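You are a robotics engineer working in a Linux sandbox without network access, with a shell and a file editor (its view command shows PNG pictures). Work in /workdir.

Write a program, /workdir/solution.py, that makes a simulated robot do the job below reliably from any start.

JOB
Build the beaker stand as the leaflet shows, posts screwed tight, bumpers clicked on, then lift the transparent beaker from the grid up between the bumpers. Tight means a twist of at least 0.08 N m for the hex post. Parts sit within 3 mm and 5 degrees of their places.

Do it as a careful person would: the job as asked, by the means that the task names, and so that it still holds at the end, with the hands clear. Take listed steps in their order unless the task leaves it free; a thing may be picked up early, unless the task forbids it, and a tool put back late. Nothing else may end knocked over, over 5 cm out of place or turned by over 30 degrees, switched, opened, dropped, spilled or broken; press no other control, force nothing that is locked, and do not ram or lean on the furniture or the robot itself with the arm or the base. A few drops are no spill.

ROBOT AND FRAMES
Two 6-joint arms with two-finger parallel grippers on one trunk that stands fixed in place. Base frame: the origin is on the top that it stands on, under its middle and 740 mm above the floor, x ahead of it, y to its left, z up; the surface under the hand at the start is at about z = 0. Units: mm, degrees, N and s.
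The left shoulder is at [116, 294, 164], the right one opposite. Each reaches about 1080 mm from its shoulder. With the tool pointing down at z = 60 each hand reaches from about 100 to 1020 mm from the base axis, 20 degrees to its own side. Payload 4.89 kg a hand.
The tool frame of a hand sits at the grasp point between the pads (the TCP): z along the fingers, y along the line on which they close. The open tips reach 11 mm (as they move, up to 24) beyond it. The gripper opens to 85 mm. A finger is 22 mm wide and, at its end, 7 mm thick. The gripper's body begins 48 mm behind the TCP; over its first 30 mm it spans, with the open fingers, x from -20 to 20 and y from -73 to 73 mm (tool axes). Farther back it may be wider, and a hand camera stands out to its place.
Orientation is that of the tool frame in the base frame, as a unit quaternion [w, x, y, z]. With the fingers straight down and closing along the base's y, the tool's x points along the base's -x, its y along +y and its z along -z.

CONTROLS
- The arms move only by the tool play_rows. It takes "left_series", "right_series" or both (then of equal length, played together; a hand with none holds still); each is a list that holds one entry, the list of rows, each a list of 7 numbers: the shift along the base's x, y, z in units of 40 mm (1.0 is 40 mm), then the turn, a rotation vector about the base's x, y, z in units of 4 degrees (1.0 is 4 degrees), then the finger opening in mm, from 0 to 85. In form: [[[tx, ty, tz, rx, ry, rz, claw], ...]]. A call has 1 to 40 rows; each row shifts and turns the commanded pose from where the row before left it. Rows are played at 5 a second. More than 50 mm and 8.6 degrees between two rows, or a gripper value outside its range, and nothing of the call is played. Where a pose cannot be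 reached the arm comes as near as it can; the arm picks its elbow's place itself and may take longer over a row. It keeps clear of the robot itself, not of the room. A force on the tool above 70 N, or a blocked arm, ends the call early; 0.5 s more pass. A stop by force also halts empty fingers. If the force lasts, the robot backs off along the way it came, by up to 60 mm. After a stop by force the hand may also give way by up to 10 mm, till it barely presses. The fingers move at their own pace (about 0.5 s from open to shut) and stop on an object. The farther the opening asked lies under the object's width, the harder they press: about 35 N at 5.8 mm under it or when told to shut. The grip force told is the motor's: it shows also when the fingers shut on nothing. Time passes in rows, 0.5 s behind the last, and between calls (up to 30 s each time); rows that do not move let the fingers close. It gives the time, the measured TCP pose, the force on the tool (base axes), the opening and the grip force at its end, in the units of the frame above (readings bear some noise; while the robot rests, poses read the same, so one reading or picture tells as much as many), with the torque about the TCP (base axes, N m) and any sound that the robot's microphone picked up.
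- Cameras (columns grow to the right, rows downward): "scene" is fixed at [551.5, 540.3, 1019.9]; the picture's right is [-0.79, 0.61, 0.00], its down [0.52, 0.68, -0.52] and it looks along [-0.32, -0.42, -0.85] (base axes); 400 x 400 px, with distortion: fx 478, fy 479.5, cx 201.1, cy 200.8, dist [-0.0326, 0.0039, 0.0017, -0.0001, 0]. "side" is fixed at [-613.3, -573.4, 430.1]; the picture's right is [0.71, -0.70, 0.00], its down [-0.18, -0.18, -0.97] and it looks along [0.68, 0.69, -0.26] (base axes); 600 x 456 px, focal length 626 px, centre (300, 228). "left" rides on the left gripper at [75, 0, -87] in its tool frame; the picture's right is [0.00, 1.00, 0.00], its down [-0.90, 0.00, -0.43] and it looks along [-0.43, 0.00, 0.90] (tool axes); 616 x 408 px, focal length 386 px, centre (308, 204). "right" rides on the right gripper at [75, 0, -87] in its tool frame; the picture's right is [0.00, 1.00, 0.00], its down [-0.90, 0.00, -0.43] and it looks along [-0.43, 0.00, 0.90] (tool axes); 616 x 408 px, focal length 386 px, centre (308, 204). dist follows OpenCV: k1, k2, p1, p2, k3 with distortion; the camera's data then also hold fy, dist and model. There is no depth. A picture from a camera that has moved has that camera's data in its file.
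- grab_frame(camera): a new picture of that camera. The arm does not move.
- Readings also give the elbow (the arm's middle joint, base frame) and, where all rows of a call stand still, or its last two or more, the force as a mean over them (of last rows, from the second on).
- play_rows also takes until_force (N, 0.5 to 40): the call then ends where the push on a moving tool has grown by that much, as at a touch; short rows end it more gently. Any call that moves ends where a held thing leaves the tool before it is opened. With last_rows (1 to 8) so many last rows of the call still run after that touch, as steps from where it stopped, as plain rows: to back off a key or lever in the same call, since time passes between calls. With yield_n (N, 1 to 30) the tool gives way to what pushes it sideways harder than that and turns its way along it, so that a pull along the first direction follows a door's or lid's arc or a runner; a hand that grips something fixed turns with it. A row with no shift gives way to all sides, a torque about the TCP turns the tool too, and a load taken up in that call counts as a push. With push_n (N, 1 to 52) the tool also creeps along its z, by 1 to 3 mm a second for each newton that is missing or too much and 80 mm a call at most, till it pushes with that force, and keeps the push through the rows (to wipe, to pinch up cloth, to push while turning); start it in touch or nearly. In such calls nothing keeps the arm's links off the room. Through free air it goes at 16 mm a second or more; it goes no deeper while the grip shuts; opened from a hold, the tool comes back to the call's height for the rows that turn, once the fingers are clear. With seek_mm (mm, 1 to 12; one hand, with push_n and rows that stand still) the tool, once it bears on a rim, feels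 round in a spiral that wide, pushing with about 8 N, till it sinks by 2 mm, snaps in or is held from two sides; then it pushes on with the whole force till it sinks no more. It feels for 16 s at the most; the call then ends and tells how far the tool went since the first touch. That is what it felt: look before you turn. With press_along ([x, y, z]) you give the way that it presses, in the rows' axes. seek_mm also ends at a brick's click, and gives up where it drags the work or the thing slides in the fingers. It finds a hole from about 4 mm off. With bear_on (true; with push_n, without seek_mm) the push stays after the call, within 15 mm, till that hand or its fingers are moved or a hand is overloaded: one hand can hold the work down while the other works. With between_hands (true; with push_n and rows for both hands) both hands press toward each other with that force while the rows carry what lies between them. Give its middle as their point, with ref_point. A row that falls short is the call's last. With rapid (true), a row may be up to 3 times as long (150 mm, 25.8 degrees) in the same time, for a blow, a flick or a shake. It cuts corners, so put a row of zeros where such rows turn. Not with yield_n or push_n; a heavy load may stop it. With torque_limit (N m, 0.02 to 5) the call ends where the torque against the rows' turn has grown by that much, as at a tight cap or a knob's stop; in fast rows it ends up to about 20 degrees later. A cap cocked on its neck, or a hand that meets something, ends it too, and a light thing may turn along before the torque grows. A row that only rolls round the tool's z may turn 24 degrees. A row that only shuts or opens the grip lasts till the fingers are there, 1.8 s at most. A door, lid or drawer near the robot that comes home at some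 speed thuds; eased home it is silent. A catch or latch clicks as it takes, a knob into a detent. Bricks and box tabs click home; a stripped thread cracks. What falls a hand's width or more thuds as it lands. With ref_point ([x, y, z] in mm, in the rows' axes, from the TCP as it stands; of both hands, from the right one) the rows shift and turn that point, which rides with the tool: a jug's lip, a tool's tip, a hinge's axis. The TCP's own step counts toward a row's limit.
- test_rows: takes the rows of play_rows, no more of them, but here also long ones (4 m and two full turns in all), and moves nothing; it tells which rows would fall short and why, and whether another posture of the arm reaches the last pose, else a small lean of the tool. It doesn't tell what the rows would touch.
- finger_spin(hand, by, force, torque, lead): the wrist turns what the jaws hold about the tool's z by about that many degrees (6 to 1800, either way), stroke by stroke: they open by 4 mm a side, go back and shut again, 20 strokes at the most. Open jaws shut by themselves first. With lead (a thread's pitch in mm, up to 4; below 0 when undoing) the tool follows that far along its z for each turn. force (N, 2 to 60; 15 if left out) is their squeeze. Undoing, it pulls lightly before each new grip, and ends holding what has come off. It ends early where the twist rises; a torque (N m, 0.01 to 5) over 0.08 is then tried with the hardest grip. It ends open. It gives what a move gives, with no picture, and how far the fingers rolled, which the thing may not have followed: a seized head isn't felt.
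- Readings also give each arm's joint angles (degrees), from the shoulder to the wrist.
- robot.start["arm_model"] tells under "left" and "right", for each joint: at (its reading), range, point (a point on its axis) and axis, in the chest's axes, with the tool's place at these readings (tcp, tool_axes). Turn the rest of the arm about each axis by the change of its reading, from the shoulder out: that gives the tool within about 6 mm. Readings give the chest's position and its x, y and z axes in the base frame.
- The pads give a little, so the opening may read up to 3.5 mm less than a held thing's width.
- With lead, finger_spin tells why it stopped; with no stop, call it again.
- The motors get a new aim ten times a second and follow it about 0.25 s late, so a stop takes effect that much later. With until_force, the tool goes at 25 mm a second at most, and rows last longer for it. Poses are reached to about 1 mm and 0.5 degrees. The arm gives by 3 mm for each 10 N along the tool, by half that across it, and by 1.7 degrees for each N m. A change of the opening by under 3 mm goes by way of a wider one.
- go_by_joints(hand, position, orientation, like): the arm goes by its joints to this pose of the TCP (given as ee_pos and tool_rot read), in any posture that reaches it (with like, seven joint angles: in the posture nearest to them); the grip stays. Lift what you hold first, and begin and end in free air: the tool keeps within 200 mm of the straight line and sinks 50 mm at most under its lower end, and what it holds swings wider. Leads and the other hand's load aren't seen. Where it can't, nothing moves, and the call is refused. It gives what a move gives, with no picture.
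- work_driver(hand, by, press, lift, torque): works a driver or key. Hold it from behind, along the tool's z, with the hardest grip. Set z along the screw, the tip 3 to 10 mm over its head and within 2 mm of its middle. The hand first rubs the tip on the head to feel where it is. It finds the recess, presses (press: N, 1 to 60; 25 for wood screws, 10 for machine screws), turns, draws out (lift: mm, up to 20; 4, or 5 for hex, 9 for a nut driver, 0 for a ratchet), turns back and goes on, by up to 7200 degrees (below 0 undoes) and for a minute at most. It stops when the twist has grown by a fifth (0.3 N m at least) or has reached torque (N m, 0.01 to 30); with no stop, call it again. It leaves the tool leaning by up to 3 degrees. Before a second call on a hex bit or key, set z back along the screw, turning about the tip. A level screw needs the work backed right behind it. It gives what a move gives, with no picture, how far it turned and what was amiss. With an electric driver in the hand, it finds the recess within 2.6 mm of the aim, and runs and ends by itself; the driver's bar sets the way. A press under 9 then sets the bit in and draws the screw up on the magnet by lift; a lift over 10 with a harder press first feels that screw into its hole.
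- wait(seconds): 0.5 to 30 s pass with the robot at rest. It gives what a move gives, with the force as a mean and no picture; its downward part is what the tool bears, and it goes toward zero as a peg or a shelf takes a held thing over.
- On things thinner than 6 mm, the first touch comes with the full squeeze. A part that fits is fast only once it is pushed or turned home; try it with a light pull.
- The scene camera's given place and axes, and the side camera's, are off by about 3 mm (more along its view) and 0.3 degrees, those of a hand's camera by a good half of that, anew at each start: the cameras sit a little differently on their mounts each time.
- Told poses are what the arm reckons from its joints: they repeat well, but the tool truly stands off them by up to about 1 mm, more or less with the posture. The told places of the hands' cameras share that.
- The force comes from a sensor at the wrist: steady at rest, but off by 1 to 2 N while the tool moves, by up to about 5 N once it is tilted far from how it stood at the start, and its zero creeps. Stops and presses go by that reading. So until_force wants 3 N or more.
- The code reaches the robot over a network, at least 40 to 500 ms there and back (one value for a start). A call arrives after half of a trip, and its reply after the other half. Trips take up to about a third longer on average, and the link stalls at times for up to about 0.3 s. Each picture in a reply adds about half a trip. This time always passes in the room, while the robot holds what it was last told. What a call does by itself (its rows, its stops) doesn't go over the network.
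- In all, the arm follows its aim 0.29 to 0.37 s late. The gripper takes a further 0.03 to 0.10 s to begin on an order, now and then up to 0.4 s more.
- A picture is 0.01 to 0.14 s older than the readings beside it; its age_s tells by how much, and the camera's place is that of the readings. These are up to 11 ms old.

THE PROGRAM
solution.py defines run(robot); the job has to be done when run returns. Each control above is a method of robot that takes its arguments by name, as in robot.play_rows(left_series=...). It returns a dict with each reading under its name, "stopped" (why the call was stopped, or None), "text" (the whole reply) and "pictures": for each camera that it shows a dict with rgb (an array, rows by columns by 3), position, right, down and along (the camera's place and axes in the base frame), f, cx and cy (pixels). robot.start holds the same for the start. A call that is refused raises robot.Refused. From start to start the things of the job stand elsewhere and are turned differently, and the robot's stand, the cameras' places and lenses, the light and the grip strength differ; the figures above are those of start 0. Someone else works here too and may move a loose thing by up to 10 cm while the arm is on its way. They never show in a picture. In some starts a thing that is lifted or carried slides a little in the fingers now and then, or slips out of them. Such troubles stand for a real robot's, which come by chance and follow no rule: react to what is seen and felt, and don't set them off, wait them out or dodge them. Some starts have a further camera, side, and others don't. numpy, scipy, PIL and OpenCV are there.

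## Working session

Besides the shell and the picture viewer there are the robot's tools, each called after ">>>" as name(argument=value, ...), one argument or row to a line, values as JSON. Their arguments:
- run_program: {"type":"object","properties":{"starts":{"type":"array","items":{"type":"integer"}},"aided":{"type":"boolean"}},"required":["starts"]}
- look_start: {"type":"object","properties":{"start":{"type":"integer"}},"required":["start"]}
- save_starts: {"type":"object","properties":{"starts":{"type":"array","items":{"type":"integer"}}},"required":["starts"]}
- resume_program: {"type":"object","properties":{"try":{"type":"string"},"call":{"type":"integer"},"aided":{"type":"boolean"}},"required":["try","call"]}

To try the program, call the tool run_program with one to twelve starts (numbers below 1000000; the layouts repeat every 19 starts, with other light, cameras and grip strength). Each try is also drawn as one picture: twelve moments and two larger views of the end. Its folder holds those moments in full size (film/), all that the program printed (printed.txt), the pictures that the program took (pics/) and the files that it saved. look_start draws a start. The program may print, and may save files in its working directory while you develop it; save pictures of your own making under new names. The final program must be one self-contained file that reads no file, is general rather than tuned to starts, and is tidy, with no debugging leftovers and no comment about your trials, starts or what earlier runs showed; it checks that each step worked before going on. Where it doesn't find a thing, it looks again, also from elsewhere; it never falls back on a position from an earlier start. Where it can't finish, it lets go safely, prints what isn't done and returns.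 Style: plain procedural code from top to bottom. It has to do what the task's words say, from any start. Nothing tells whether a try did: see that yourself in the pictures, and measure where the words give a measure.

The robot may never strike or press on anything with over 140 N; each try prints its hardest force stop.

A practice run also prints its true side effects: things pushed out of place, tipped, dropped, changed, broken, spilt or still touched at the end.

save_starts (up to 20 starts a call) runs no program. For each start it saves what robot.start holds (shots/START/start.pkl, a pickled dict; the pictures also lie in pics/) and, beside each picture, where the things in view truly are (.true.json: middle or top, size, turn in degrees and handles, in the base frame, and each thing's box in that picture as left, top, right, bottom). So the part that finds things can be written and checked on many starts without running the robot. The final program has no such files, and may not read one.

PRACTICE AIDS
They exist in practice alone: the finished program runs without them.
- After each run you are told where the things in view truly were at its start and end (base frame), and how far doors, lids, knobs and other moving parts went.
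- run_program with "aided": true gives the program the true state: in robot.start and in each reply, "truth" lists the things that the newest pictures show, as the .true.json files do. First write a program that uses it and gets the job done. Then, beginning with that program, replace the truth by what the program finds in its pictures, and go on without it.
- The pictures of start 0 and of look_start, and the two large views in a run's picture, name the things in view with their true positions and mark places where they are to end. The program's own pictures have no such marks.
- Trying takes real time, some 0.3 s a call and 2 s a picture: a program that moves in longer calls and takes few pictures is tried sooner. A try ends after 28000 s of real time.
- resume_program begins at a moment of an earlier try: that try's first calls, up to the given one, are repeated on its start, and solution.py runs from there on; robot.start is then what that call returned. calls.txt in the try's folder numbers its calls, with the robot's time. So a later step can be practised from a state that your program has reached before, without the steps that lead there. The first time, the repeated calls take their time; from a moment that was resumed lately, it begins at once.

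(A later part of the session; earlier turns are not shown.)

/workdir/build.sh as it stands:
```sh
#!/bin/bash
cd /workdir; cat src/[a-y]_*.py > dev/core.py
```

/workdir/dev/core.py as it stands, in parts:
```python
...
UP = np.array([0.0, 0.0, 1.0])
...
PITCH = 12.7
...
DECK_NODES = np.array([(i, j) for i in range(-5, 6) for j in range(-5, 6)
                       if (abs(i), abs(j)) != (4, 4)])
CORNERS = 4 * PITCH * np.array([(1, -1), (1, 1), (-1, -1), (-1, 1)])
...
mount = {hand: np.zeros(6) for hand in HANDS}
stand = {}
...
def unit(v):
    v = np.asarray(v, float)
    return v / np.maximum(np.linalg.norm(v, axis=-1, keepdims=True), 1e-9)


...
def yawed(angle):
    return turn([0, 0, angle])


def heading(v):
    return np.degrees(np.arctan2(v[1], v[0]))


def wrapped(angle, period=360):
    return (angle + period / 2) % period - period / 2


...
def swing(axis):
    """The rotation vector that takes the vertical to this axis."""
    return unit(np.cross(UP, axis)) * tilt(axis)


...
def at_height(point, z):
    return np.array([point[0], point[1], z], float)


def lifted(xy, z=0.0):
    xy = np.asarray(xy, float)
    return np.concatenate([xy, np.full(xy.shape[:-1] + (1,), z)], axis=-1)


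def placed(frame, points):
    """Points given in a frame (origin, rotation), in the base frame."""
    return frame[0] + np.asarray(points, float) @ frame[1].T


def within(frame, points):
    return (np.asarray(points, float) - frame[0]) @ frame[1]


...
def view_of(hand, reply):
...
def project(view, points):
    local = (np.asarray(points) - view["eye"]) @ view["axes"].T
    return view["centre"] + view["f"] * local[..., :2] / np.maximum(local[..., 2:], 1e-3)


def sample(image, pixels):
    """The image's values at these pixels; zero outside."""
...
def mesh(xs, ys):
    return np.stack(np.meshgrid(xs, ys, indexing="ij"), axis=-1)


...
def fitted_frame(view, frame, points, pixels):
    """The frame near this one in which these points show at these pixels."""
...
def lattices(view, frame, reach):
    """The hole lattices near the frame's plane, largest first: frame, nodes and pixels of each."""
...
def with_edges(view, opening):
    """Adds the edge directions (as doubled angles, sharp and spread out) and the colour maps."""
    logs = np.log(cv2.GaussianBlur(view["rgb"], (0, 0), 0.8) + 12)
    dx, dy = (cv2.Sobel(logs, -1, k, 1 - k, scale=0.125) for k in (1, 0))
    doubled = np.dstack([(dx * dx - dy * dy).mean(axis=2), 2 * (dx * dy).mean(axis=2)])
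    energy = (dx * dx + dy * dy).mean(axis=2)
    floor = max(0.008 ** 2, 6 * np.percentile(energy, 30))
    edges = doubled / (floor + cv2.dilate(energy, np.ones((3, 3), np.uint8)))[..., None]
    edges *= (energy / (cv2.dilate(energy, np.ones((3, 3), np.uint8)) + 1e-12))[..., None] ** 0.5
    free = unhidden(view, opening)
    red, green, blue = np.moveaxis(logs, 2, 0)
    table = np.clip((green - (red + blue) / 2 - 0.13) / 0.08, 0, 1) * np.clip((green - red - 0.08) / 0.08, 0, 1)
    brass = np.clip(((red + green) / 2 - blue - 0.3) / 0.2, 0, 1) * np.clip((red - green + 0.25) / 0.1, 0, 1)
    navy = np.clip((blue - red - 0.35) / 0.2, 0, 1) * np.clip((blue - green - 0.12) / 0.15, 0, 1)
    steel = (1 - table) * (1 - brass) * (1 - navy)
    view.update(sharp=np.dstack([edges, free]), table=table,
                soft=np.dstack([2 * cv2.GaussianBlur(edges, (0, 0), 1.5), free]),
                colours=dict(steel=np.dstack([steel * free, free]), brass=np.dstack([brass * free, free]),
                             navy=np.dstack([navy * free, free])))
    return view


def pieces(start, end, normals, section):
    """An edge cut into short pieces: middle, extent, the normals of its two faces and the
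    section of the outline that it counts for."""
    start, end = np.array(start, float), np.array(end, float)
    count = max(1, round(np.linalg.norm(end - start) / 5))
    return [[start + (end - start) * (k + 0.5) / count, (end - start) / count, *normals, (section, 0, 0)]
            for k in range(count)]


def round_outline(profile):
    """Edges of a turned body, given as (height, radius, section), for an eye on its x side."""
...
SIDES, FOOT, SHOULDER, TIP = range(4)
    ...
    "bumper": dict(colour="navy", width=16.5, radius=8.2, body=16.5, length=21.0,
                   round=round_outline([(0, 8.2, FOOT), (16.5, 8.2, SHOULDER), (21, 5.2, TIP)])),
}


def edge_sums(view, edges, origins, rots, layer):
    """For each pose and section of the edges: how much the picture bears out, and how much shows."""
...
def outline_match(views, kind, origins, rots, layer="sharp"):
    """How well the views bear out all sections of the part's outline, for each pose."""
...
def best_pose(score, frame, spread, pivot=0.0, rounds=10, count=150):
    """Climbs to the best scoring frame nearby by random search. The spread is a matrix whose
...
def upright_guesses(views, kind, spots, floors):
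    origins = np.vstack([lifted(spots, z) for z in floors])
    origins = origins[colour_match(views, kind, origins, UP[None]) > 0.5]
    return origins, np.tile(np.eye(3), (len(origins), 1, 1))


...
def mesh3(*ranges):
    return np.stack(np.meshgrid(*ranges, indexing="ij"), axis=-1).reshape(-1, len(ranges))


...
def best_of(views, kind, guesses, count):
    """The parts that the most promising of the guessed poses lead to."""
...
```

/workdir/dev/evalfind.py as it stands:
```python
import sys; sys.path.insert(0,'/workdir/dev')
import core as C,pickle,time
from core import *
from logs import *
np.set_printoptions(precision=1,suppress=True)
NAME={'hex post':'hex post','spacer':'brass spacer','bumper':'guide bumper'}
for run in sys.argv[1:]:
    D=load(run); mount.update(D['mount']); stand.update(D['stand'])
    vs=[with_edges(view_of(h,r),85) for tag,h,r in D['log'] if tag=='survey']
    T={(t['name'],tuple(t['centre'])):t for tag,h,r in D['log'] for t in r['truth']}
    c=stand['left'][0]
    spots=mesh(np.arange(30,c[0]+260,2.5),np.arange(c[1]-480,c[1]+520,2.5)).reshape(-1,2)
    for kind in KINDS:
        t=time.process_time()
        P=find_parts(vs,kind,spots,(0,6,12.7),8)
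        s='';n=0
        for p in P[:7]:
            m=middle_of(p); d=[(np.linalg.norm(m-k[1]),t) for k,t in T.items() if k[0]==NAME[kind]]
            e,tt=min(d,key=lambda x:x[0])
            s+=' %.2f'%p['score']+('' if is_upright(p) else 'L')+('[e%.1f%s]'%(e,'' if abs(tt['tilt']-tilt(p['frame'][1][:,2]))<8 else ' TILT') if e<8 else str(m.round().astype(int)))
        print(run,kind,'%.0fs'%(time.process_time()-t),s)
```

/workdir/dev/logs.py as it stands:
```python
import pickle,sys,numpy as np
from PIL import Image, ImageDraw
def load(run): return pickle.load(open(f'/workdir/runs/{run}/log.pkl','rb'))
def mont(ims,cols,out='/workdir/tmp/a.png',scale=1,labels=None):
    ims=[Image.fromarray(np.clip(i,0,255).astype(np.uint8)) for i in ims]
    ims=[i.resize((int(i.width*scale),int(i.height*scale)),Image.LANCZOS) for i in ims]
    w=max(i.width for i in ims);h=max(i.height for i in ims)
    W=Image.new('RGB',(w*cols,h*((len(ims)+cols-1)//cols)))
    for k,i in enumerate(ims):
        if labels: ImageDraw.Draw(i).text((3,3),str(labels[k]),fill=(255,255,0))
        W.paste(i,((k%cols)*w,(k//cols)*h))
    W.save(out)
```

```bash
cd /workdir
cat > src/f_deck.py <<'E'


# --------------------------------------------------------- finding the decks

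def deck_edges():
    """The outline of a deck's top, whose middle is the origin, and of its tabs on the x sides."""
    rim, tabs = [], []
    for quarter in range(4):
        rot = yawed(90 * quarter)
        rim += pieces(rot @ [DECK_HALF, -DECK_HALF, 0], rot @ [DECK_HALF, DECK_HALF, 0], [UP, UP], SIDES)
        for angle in range(0, 360, 30):
            out, along = yawed(angle).T[:2]
            rim.append([lifted(CORNERS[quarter]) + 4.6 * out, 2.4 * along, UP, UP, (FOOT, 0, 0)])
    for side in (-1, 1):
        for x, face in ((DECK_HALF - TAB[0], -1), (DECK_HALF, 1)):
            normal = (side * face, 0, 0)
            tabs += pieces((side * x, -TAB[1], TAB[2]), (side * x, TAB[1], TAB[2]), [UP, normal], SIDES)
            for y in (-TAB[1], TAB[1]):
                tabs += pieces((side * x, y, 0), (side * x, y, TAB[2]), [normal, (0, y, 0)], FOOT)
    return np.array(rim), np.array(tabs)


DECK_HALF, DECK_THICK, TAB = 69.85, 3.0, (3.0, 35.0, 15.0)
DECK_RIM, DECK_TABS = deck_edges()


def edge_share(views, edges, frame):
    total = sum(edge_sums(view, edges, frame[0][None], frame[1][None], "soft") for view in views)[:, 0, :2]
    return (total[0] / (total[1] + 10)).mean()


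def decks_in(view, near, reach):
    """The frames of the decks near this frame; which sides have the tabs is left open."""
    decks = []
    for frame, nodes, pixels in lattices(view, near, reach):
        if len(nodes) < 25:
            continue
        middles = mesh3(*(np.arange(nodes[:, k].max() - 7, nodes[:, k].min() + 8) for k in (0, 1)))
        inside = [(np.abs(nodes - middle) <= 5).all(axis=1) for middle in middles]
        rated = [(edge_share([view], DECK_RIM, (placed(frame, lifted(middle * PITCH)), frame[1]))
                  - 0.02 * (~held).sum(), k) for k, (middle, held) in enumerate(zip(middles, inside))
                 if held.mean() > 0.9]
        if rated and max(rated)[0] > 0.12:
            k = max(rated)[1]
            own = nodes - middles[k]
            square = cKDTree(DECK_NODES).query(own)[0] == 0
            guess = placed(frame, lifted(middles[k] * PITCH)), frame[1]
            decks.append(fitted_frame(view, guess, lifted(own[square] * PITCH), pixels[square]))
    return decks


def with_tabs(views, frame):
    """The deck with its x axis toward a tab, and which of the two decks it is."""
    frames = [frame, (frame[0], frame[1] @ yawed(90))]
    points = mesh3((-68.5, 68.5), (-25, -10, 10, 25), (8, 14))
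    navy = [sum(sample(view["colours"]["navy"], project(view, placed(each, points))).sum(axis=0)
                for view in views) for each in frames]
    navy = [blue / (seen + 1) for blue, seen in navy]
    if max(navy) > 0.3:
        return dict(kind="pinned deck", frame=frames[np.argmax(navy)], score=max(navy))
    shares = [edge_share(views, DECK_TABS, each) for each in frames]
    return dict(kind="plain deck", frame=frames[np.argmax(shares)], score=abs(shares[0] - shares[1]))
E
./build.sh; python3 - <<'E'
import sys; sys.path.insert(0,'dev')
import core as C,pickle,time
from core import *
from logs import *
np.set_printoptions(precision=2,suppress=True)
D=load('007_start1'); mount.update(D['mount'])
def V(run,nm,h,o=85):
    d=pickle.load(open(f'runs/{run}/{nm}.pkl','rb')); return with_edges(view_of(h,{'pictures':{h:d['pic']}}),o)
def px(x,y,col,row): return np.array([616-(x-862*col)/1.4,408-(y-571*row)/1.4])-.5
def tri(obs):
    A=np.zeros((3,3));b=np.zeros(3)
    for v,f,uv in obs:
        d=unit(lifted((uv-v['centre'])/v['f'],1)@v['axes'])@f[1]; o=within(f,v['eye'])
        M=np.eye(3)-np.outer(d,d);A+=M;b+=M@o
    return np.linalg.solve(A,b)
F={}
for n,h,c in [('deck','right',[374,-462,20]),('deck2','right',[374,-462,20]),('pdeck','left',[266,229,20]),('pdeck2','left',[266,229,20])]:
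    v=V('004_start1',n,h); ds=decks_in(v,(np.array(c,float),np.eye(3)),130)
    d=with_tabs([v],ds[0]); f=d['frame']
    if f[1][1,0]<0: f=(f[0],f[1]@yawed(180))
    F[n]=(v,f); print(n,len(ds),d['kind'],round(d['score'],2),f[0],swing(f[1][:,2]),heading(f[1][:,0]))
for a,b in [((349,338),(1354,285)),((378,196),(1205,265)),((523,227),(1248,199)),((493,369),(1370,213)),((241,299),(1314,353)),((343,456),(1474,287)),((535,117),(1157,191)),((622,262),(1282,162))]:
    print(tri([(*F['deck'],px(*a,0,0)),(*F['deck2'],px(*b,1,0))]))
for a,b in [((268,1328),(1325,1313)),((420,1227),(1427,1385))]:
    pass
I=(np.zeros(3),np.eye(3))
B={n:(V('004_start1',n,'right'),I) for n in ['base','beaker','beaker2','beaker3']}
print('handle top',tri([(*B['base'],px(794,399,0,0)),(*B['beaker'],px(507,958,0,1)),(*B['beaker2'],px(1374,903,1,1)),(*B['beaker3'],px(522,1314,0,2))]))
print('spout',tri([(*B['beaker'],px(319,690,0,1)),(*B['beaker2'],px(1188,682,1,1)),(*B['beaker3'],px(255,1412,0,2))]))
ims=[]
for n in ['beaker','beaker2','beaker3']:
    v=B[n][0]; g=mesh(np.arange(430,290,-1/3.5),np.arange(-200,-340,-1/3.5))
    im=sample(v['rgb'],project(v,lifted(g,113))).clip(0,255).astype(np.uint8)
    for r in (35,40): cv2.circle(im,(int(63*3.5),int(62*3.5)),int(r*3.5),(255,0,0),1)
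    ims.append(im)
mont(ims,3)
E
```

```text
deck 1 pinned deck 0.94 [ 374.01 -460.78   17.76] [ 9.11  0.01 -0.  ] 123.25428987060683
deck2 1 pinned deck 0.94 [ 374.45 -460.93   18.18] [ 9.07 -0.04  0.  ] 123.29786677666176
pdeck 1 plain deck 0.11 [267.07 228.88  13.31] [ 0.09 -6.74  0.  ] 31.755883226177275
pdeck2 1 plain deck 0.55 [266.88 228.64  13.75] [ 0.08 -6.68  0.  ] 31.763239428519686
[42.56 -0.7  12.61]
[  2.22 -42.24  13.58]
[-41.05   0.05  13.06]
[ 1.03 41.75 12.75]
[ 67.55 -35.86  14.55]
[69.05 35.95 13.85]
[-69.33 -35.07  14.61]
[-68.75  35.75  14.41]
handle top [ 313.96 -299.22  108.04]
spout [ 402.75 -234.78  113.91]
```

View /workdir/tmp/a.png

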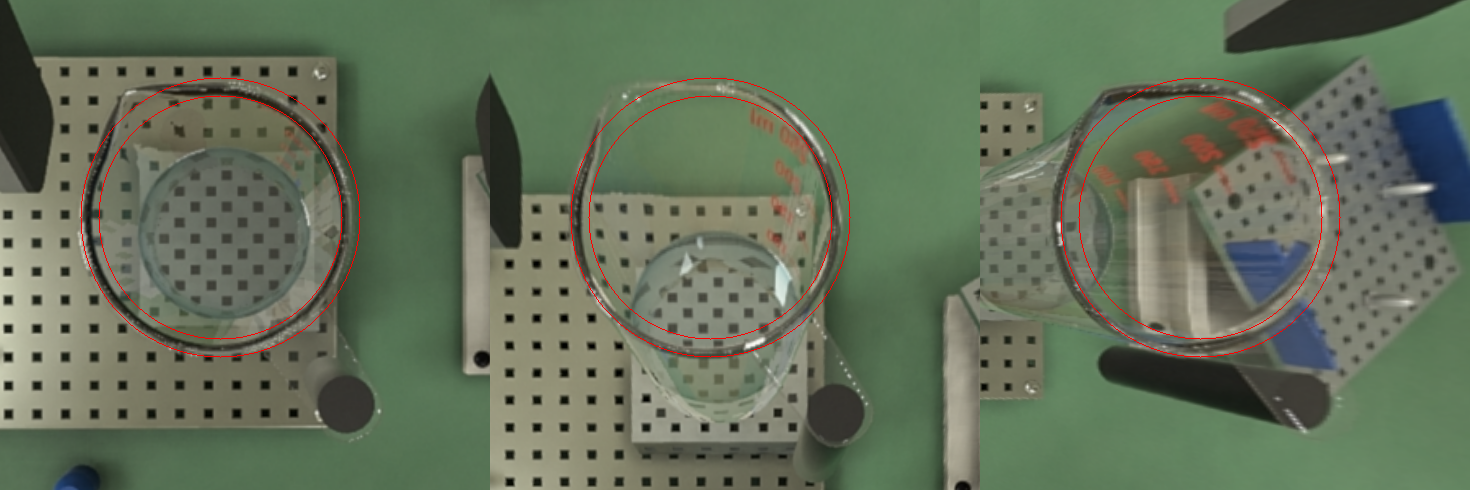

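```bash
cd /workdir
python3 - <<'E'
s=open('/workdir/src/f_deck.py').read()
s=s.replace("(3.0, 35.0, 15.0)","(3.0, 35.5, 14.5)")
open('/workdir/src/f_deck.py','w').write(s)
s=open('/workdir/src/d_outline.py').read()
s=s.replace('''(21, 5.2, TIP)])),
}''','''(21, 5.2, TIP)])),
    "handle": dict(colour="dark", width=16.0, radius=8.0, body=43.0, length=43.0,
                   round=round_outline([(0, 8, FOOT), (43, 8, SHOULDER)])),
}''')
a=s.index("    steel = (1 - table)"); b=s.index("def pieces(")
s=s[:a]+'''    steel = (1 - table) * (1 - brass) * (1 - navy)
    dark = steel * np.clip((np.percentile(green, 70) - green - 0.15) / 0.2, 0, 1)
    colours = dict(table=table, brass=brass, navy=navy, steel=steel, dark=dark)
    return dict(view, sharp=np.dstack([edges, free]),
                soft=np.dstack([2 * cv2.GaussianBlur(edges, (0, 0), 1.5), free]),
                colours={name: np.dstack([share * free, free]) for name, share in colours.items()})


'''+s[b:]
open('/workdir/src/d_outline.py','w').write(s)
E
cat > src/g_beaker.py <<'E'


# -------------------------------------------------------- finding the beaker

def rim_edges():
    """The lip of the beaker, whose foot is the origin and whose spout points along x."""
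    edges = []
    for radius, section in ((38.0, SIDES), (34.8, FOOT)):
        for angle in range(45, 320, 6):
            out, along = yawed(angle).T[:2]
            edges.append([radius * out + 81 * UP, 4 * along, UP, UP, (section, 0, 0)])
    return np.array(edges)


BEAKER_RIM, HANDLE_FOOT = rim_edges(), np.array([-65.0, 0.0, 34.0])


def beaker_match(views, origins, rots, layer):
    total = sum(edge_sums(view, BEAKER_RIM, origins, rots, layer) for view in views).sum(axis=2)
    handle = outline_match(views, "handle", origins + rots @ HANDLE_FOOT, rots, layer)
    return np.sqrt(np.maximum(total[0] / (total[1] + 100), 0) * np.maximum(handle, 0))


def find_beaker(views, spots, floors):
    """The beaker, from its dark handle and the lip around it; None if there is no handle."""
    guesses = upright_guesses(views, "handle", spots, np.add(floors, HANDLE_FOOT[2]))
    rots = np.array([yawed(angle) for angle in np.arange(0, 360, 1.5)])
    spread = np.diag([1.0, 1.0, 1.0, 0, 0, 1.0])[[0, 1, 2, 5]]
    found = []
    for handle in best_of(views, "handle", guesses, 8):
        origins = handle["frame"][0] - rots @ HANDLE_FOOT
        k = np.argmax(beaker_match(views, origins, rots, "soft"))
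        frame, _ = best_pose(lambda o, r: beaker_match(views, o, r, "soft"), (origins[k], rots[k]), spread)
        frame, score = best_pose(lambda o, r: beaker_match(views, o, r, "sharp"), frame, spread / 2)
        found.append(dict(kind="beaker", frame=frame, score=score))
    return sorted(found, key=lambda beaker: -beaker["score"])
E
./build.sh; cat > dev/evalbig.py <<'E'
import sys; sys.path.insert(0,'/workdir/dev')
import core as C,pickle,time
from core import *
from logs import *
np.set_printoptions(precision=1,suppress=True)
for run in sys.argv[1:]:
    D=load(run); mount.update(D['mount']); stand.update(D['stand'])
    vs=[with_edges(view_of(h,r),85) for tag,h,r in D['log'] if tag=='survey']
    T={t['name']:t for tag,h,r in D['log'] for t in r['truth']}
    c=stand['left'][0]
    spots=mesh(np.arange(c[0]-190,c[0]+190,2.5),np.arange(c[1]-350,c[1]+20,2.5)).reshape(-1,2)
    B=find_beaker(vs,spots,(0,12.7,31)); t=T['small transparent beaker']
    f=B[0]['frame']
    print(run,'beaker',[round(b['score'],2) for b in B[:3]],placed(f,[-17.5,0,41])-t['centre'],round(heading(f[1][:,0])-t['yaw'],1))
    s=''
    for v in vs:
        for f in decks_in(v,(at_height(v['eye'],18),np.eye(3)),330):
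            d=with_tabs(vs,f); t=T[d['kind']]
            s+=' %s%.2f(%.0f,%.0f)'%(d['kind'][:2],d['score'],np.linalg.norm(placed(d['frame'],[0,0,6])-t['centre']),wrapped(heading(d['frame'][1][:,0])-t['yaw']-90,180))
    print('   ',s)
E
python3 dev/evalbig.py 007_start{0,1,6,9,13,15,18}
```

```text
007_start0 beaker [np.float64(0.29), np.float64(0.25), np.float64(0.14)] [-0.5  0.9  1.2] -0.1
     pl0.15(1,0) pl0.19(1,0) pl0.22(1,0) pl0.20(1,0) pl0.04(286,82) pl0.19(0,0) pl0.14(1,0) pi0.98(1,1) pi0.98(1,1) pi0.98(1,1) pi0.98(1,1) pi0.98(1,1) pi0.98(1,1)
007_start1 beaker [np.float64(0.28), np.float64(0.28), np.float64(0.08)] [-0.9  1.7 -0.7] 0.9
     pl0.26(2,1) pl0.24(0,1) pl0.23(0,1) pl0.23(1,1) pl0.24(1,1) pl0.04(342,-29) pl0.23(1,1) pi0.97(1,1) pi0.98(1,1) pi0.98(1,1) pi0.98(0,1) pi0.98(0,1)
007_start6 beaker [np.float64(0.25), np.float64(0.23), np.float64(0.11)] [-0.  -0.5  1.3] -0.4
     pl0.29(1,0) pl0.30(1,0) pl0.01(297,-28) pl0.30(1,0) pl0.30(1,0) pl0.05(333,-27) pi0.98(1,-0) pi0.98(2,-0) pi0.98(1,-0) pi0.98(1,-0)
007_start9 beaker [np.float64(0.27), np.float64(0.23), np.float64(0.11)] [-0.8  1.2  0.8] 1.2
     pl0.34(2,1) pl0.32(1,1) pi0.75(14,0) pl0.34(2,1) pl0.34(1,1) pl0.34(1,1) pl0.34(1,1) pi0.98(1,-0) pi0.98(1,-0) pi0.98(1,-0) pi0.97(1,-0) pi0.98(1,-0)
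007_start13 beaker [np.float64(0.27), np.float64(0.26), np.float64(0.11)] [ 0.5 -1.3 -0.2] -1.4
     pl0.23(1,0) pl0.25(2,0) pl0.23(1,0) pl0.23(1,0) pl0.22(1,0) pl0.17(313,-20) pl0.23(1,0) pl0.23(0,0) pl0.00(307,71) pl0.22(1,0) pi0.98(1,-0) pl0.11(405,-20) pi0.98(0,-0)
007_start15 beaker [np.float64(0.27), np.float64(0.27)] [-0.9  0.9 -1.8] 1.2
     pl0.25(1,-0) pl0.26(1,-0) pl0.23(0,-0) pl0.25(1,-0) pl0.25(1,-0) pi0.98(1,-0) pi0.98(1,-0) pi0.97(1,-0) pi0.97(1,-0)
007_start18 beaker [np.float64(0.28), np.float64(0.27), np.float64(0.11)] [-0.6  1.  -0.1] 0.8
     pi0.98(0,0) pl0.26(0,-0) pl0.25(1,-0) pl0.26(1,-0) pl0.07(316,15) pl0.26(0,-0) pi0.97(1,-0) pi0.96(2,0) pi0.98(1,0) pl0.03(409,13) pi0.99(1,0) pl0.09(426,14) pi0.98(1,0)
```

```bash
cd /workdir && ls -la . src dev && cat build.sh && cat src/a_base.py src/b_motion.py
```

```text
.:
total 60
drwxr-xr-x  9 agent agent  4096 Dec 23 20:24 .
drwxr-xr-x 22 root  root   4096 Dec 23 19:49 ..
-rwxr-xr-x  1 agent agent    58 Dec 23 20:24 build.sh
drwxr-xr-x  2 agent agent  4096 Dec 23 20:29 dev
drwxr-xr-x  2 agent agent  4096 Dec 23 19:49 pics
drwxr-xr-x 14 agent agent  4096 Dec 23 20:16 runs
drwxr-xr-x 21 agent agent  4096 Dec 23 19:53 shots
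-rw-r--r--  1 agent agent 13955 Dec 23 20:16 solution.py
drwxr-xr-x  2 agent agent  4096 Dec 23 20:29 src
drwxr-xr-x  3 agent agent  4096 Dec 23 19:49 start0
drwxr-xr-x  2 agent agent  4096 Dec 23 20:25 tmp

dev:
total 88
drwxr-xr-x 2 agent agent  4096 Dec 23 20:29 .
drwxr-xr-x 9 agent agent  4096 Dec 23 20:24 ..
-rw-r--r-- 1 agent agent  1596 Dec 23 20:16 collect.py
-rw-r--r-- 1 agent agent 32624 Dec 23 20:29 core.py
-rw-r--r-- 1 agent agent   763 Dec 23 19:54 e1.py
-rw-r--r-- 1 agent agent  1514 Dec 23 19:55 e2.py
-rw-r--r-- 1 agent agent  1141 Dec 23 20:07 e3.py
-rw-r--r-- 1 agent agent  1070 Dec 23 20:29 evalbig.py
-rw-r--r-- 1 agent agent  1133 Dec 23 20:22 evalfind.py
-rw-r--r-- 1 agent agent  2063 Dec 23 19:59 lib0.py
-rw-r--r-- 1 agent agent   660 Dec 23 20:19 logs.py
-rw-r--r-- 1 agent agent   722 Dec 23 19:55 mont.py
-rw-r--r-- 1 agent agent  2432 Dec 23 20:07 motion.py
-rw-r--r-- 1 agent agent  2592 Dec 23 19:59 tools.py
-rw-r--r-- 1 agent agent   930 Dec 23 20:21 viz.py

src:
total 52
drwxr-xr-x 2 agent agent  4096 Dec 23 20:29 .
drwxr-xr-x 9 agent agent  4096 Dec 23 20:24 ..
-rw-r--r-- 1 agent agent  2253 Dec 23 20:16 a_base.py
-rw-r--r-- 1 agent agent  2541 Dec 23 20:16 b_motion.py
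-rw-r--r-- 1 agent agent  7565 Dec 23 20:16 c_view.py
-rw-r--r-- 1 agent agent 10048 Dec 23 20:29 d_outline.py
-rw-r--r-- 1 agent agent  5448 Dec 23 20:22 e_parts.py
-rw-r--r-- 1 agent agent  3030 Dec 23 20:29 f_deck.py
-rw-r--r-- 1 agent agent  1739 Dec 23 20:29 g_beaker.py
#!/bin/bash
cd /workdir; cat src/[a-y]_*.py > dev/core.py
"""Builds the beaker stand of the leaflet and lifts the beaker onto it."""
import cv2
import numpy as np
from scipy.optimize import least_squares
from scipy.spatial import cKDTree
from scipy.spatial.transform import Rotation

HANDS = ("left", "right")
SIDE = {"left": 1, "right": -1}
UP = np.array([0.0, 0.0, 1.0])
DOWN = np.diag([-1.0, 1.0, -1.0])
CAMERA_AT = np.array([75.0, 0.0, -87.0])
CAMERA_LEAN = 25.5
OPEN = 85.0

PITCH = 12.7
PLATE_TOP = 12.7
PLATE_NODES = np.array([(i, j) for i in range(-6, 7) for j in range(-15, 7)])
DECK_NODES = np.array([(i, j) for i in range(-5, 6) for j in range(-5, 6)
                       if (abs(i), abs(j)) != (4, 4)])
CORNERS = 4 * PITCH * np.array([(1, -1), (1, 1), (-1, -1), (-1, 1)])

readings = {}
mount = {hand: np.zeros(6) for hand in HANDS}
stand = {}


class Unfinished(Exception):
    """A step that could not be done."""


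# ---------------------------------------------------------------- geometry

def unit(v):
    v = np.asarray(v, float)
    return v / np.maximum(np.linalg.norm(v, axis=-1, keepdims=True), 1e-9)


def turn(vector):
    return Rotation.from_rotvec(np.array(vector, float), degrees=True).as_matrix()


def turn_vector(matrix):
    return Rotation.from_matrix(matrix).as_rotvec(degrees=True)


def yawed(angle):
    return turn([0, 0, angle])


def heading(v):
    return np.degrees(np.arctan2(v[1], v[0]))


def wrapped(angle, period=360):
    return (angle + period / 2) % period - period / 2


def tilt(axis):
    return np.degrees(np.arccos(np.clip(axis[2], -1, 1)))


def swing(axis):
    """The rotation vector that takes the vertical to this axis."""
    return unit(np.cross(UP, axis)) * tilt(axis)


def lean_and_yaw(rot):
    lean = swing(-rot[:, 2])
    return lean, heading((turn(-lean) @ rot @ DOWN)[:, 0])


def at_height(point, z):
    return np.array([point[0], point[1], z], float)


def lifted(xy, z=0.0):
    xy = np.asarray(xy, float)
    return np.concatenate([xy, np.full(xy.shape[:-1] + (1,), z)], axis=-1)


def placed(frame, points):
    """Points given in a frame (origin, rotation), in the base frame."""
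    return frame[0] + np.asarray(points, float) @ frame[1].T


def within(frame, points):
    return (np.asarray(points, float) - frame[0]) @ frame[1]


# ------------------------------------------------------------------ motion

def noted(reply):
    readings.update(reply)
    return reply


def tool(hand):
    w, x, y, z = readings[hand + "_tool_rot"]
    return np.array(readings[hand + "_ee_pos"], float), Rotation.from_quat([x, y, z, w]).as_matrix()


def play(robot, hand, rows, **options):
    for first in range(0, len(rows), 40):
        series = [[[float(value) for value in row] for row in rows[first:first + 40]]]
        reply = noted(robot.play_rows(**{hand + "_series": series}, **options))
        if reply["stopped"]:
            break
    return reply


def wrist_roll(hand, position, rot):
    """About what the last joint reads at this pose."""
    joints = readings["arm_model"][hand]
    shoulder = np.array(joints["point"][0])
    wrist = position - 242 * rot[:, 2] - shoulder
    offset = np.degrees(np.arcsin(min(1, 127 / np.hypot(wrist[0], wrist[1]))))
    across = yawed(heading(wrist) + SIDE[hand] * offset)[:, 1] @ rot
    return SIDE[hand] * np.degrees(np.arctan2(-across[0], across[1]))


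def rows_between(hand, start, end, opening, step=40.0, degrees=8.0):
    """Rows along a straight line, turning the way that the wrist's range allows."""
    (lean0, yaw0), (lean1, yaw1) = lean_and_yaw(start[1]), lean_and_yaw(end[1])
    shift = end[0] - start[0]
    roll = SIDE[hand] * (wrist_roll(hand, *end) - wrist_roll(hand, *start))
    spin = roll + wrapped(yaw1 - yaw0 - roll)
    angle = np.hypot(spin, np.linalg.norm(lean1 - lean0))
    count = max(1, int(np.ceil(max(np.linalg.norm(shift) / step, angle / degrees))))
    rots = [turn(lean0 + (lean1 - lean0) * s) @ yawed(yaw0 + spin * s)
            for s in np.linspace(0, 1, count + 1)]
    return [[*(shift / count / 40), *(turn_vector(b @ a.T) / 4), opening]
            for a, b in zip(rots, rots[1:])]


def still(opening, count=1):
    return [[0, 0, 0, 0, 0, 0, opening]] * count


def move(robot, hand, poses, opening, step=40.0, degrees=8.0, **options):
    rows, start = [], tool(hand)
    for pose in poses:
        rows += rows_between(hand, start, pose, opening, step, degrees) + still(opening)
        start = pose
    return play(robot, hand, rows, **options)


def camera_pose(target, distance, yaw, lean=0.0):
    """The tool pose whose camera looks at the target, leaning forward by that much."""
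    rot = yawed(yaw) @ turn([0, CAMERA_LEAN - lean, 0]) @ DOWN
    along = rot @ turn([0, -CAMERA_LEAN, 0]) @ UP
    return np.asarray(target, float) - distance * along - rot @ CAMERA_AT, rot
```

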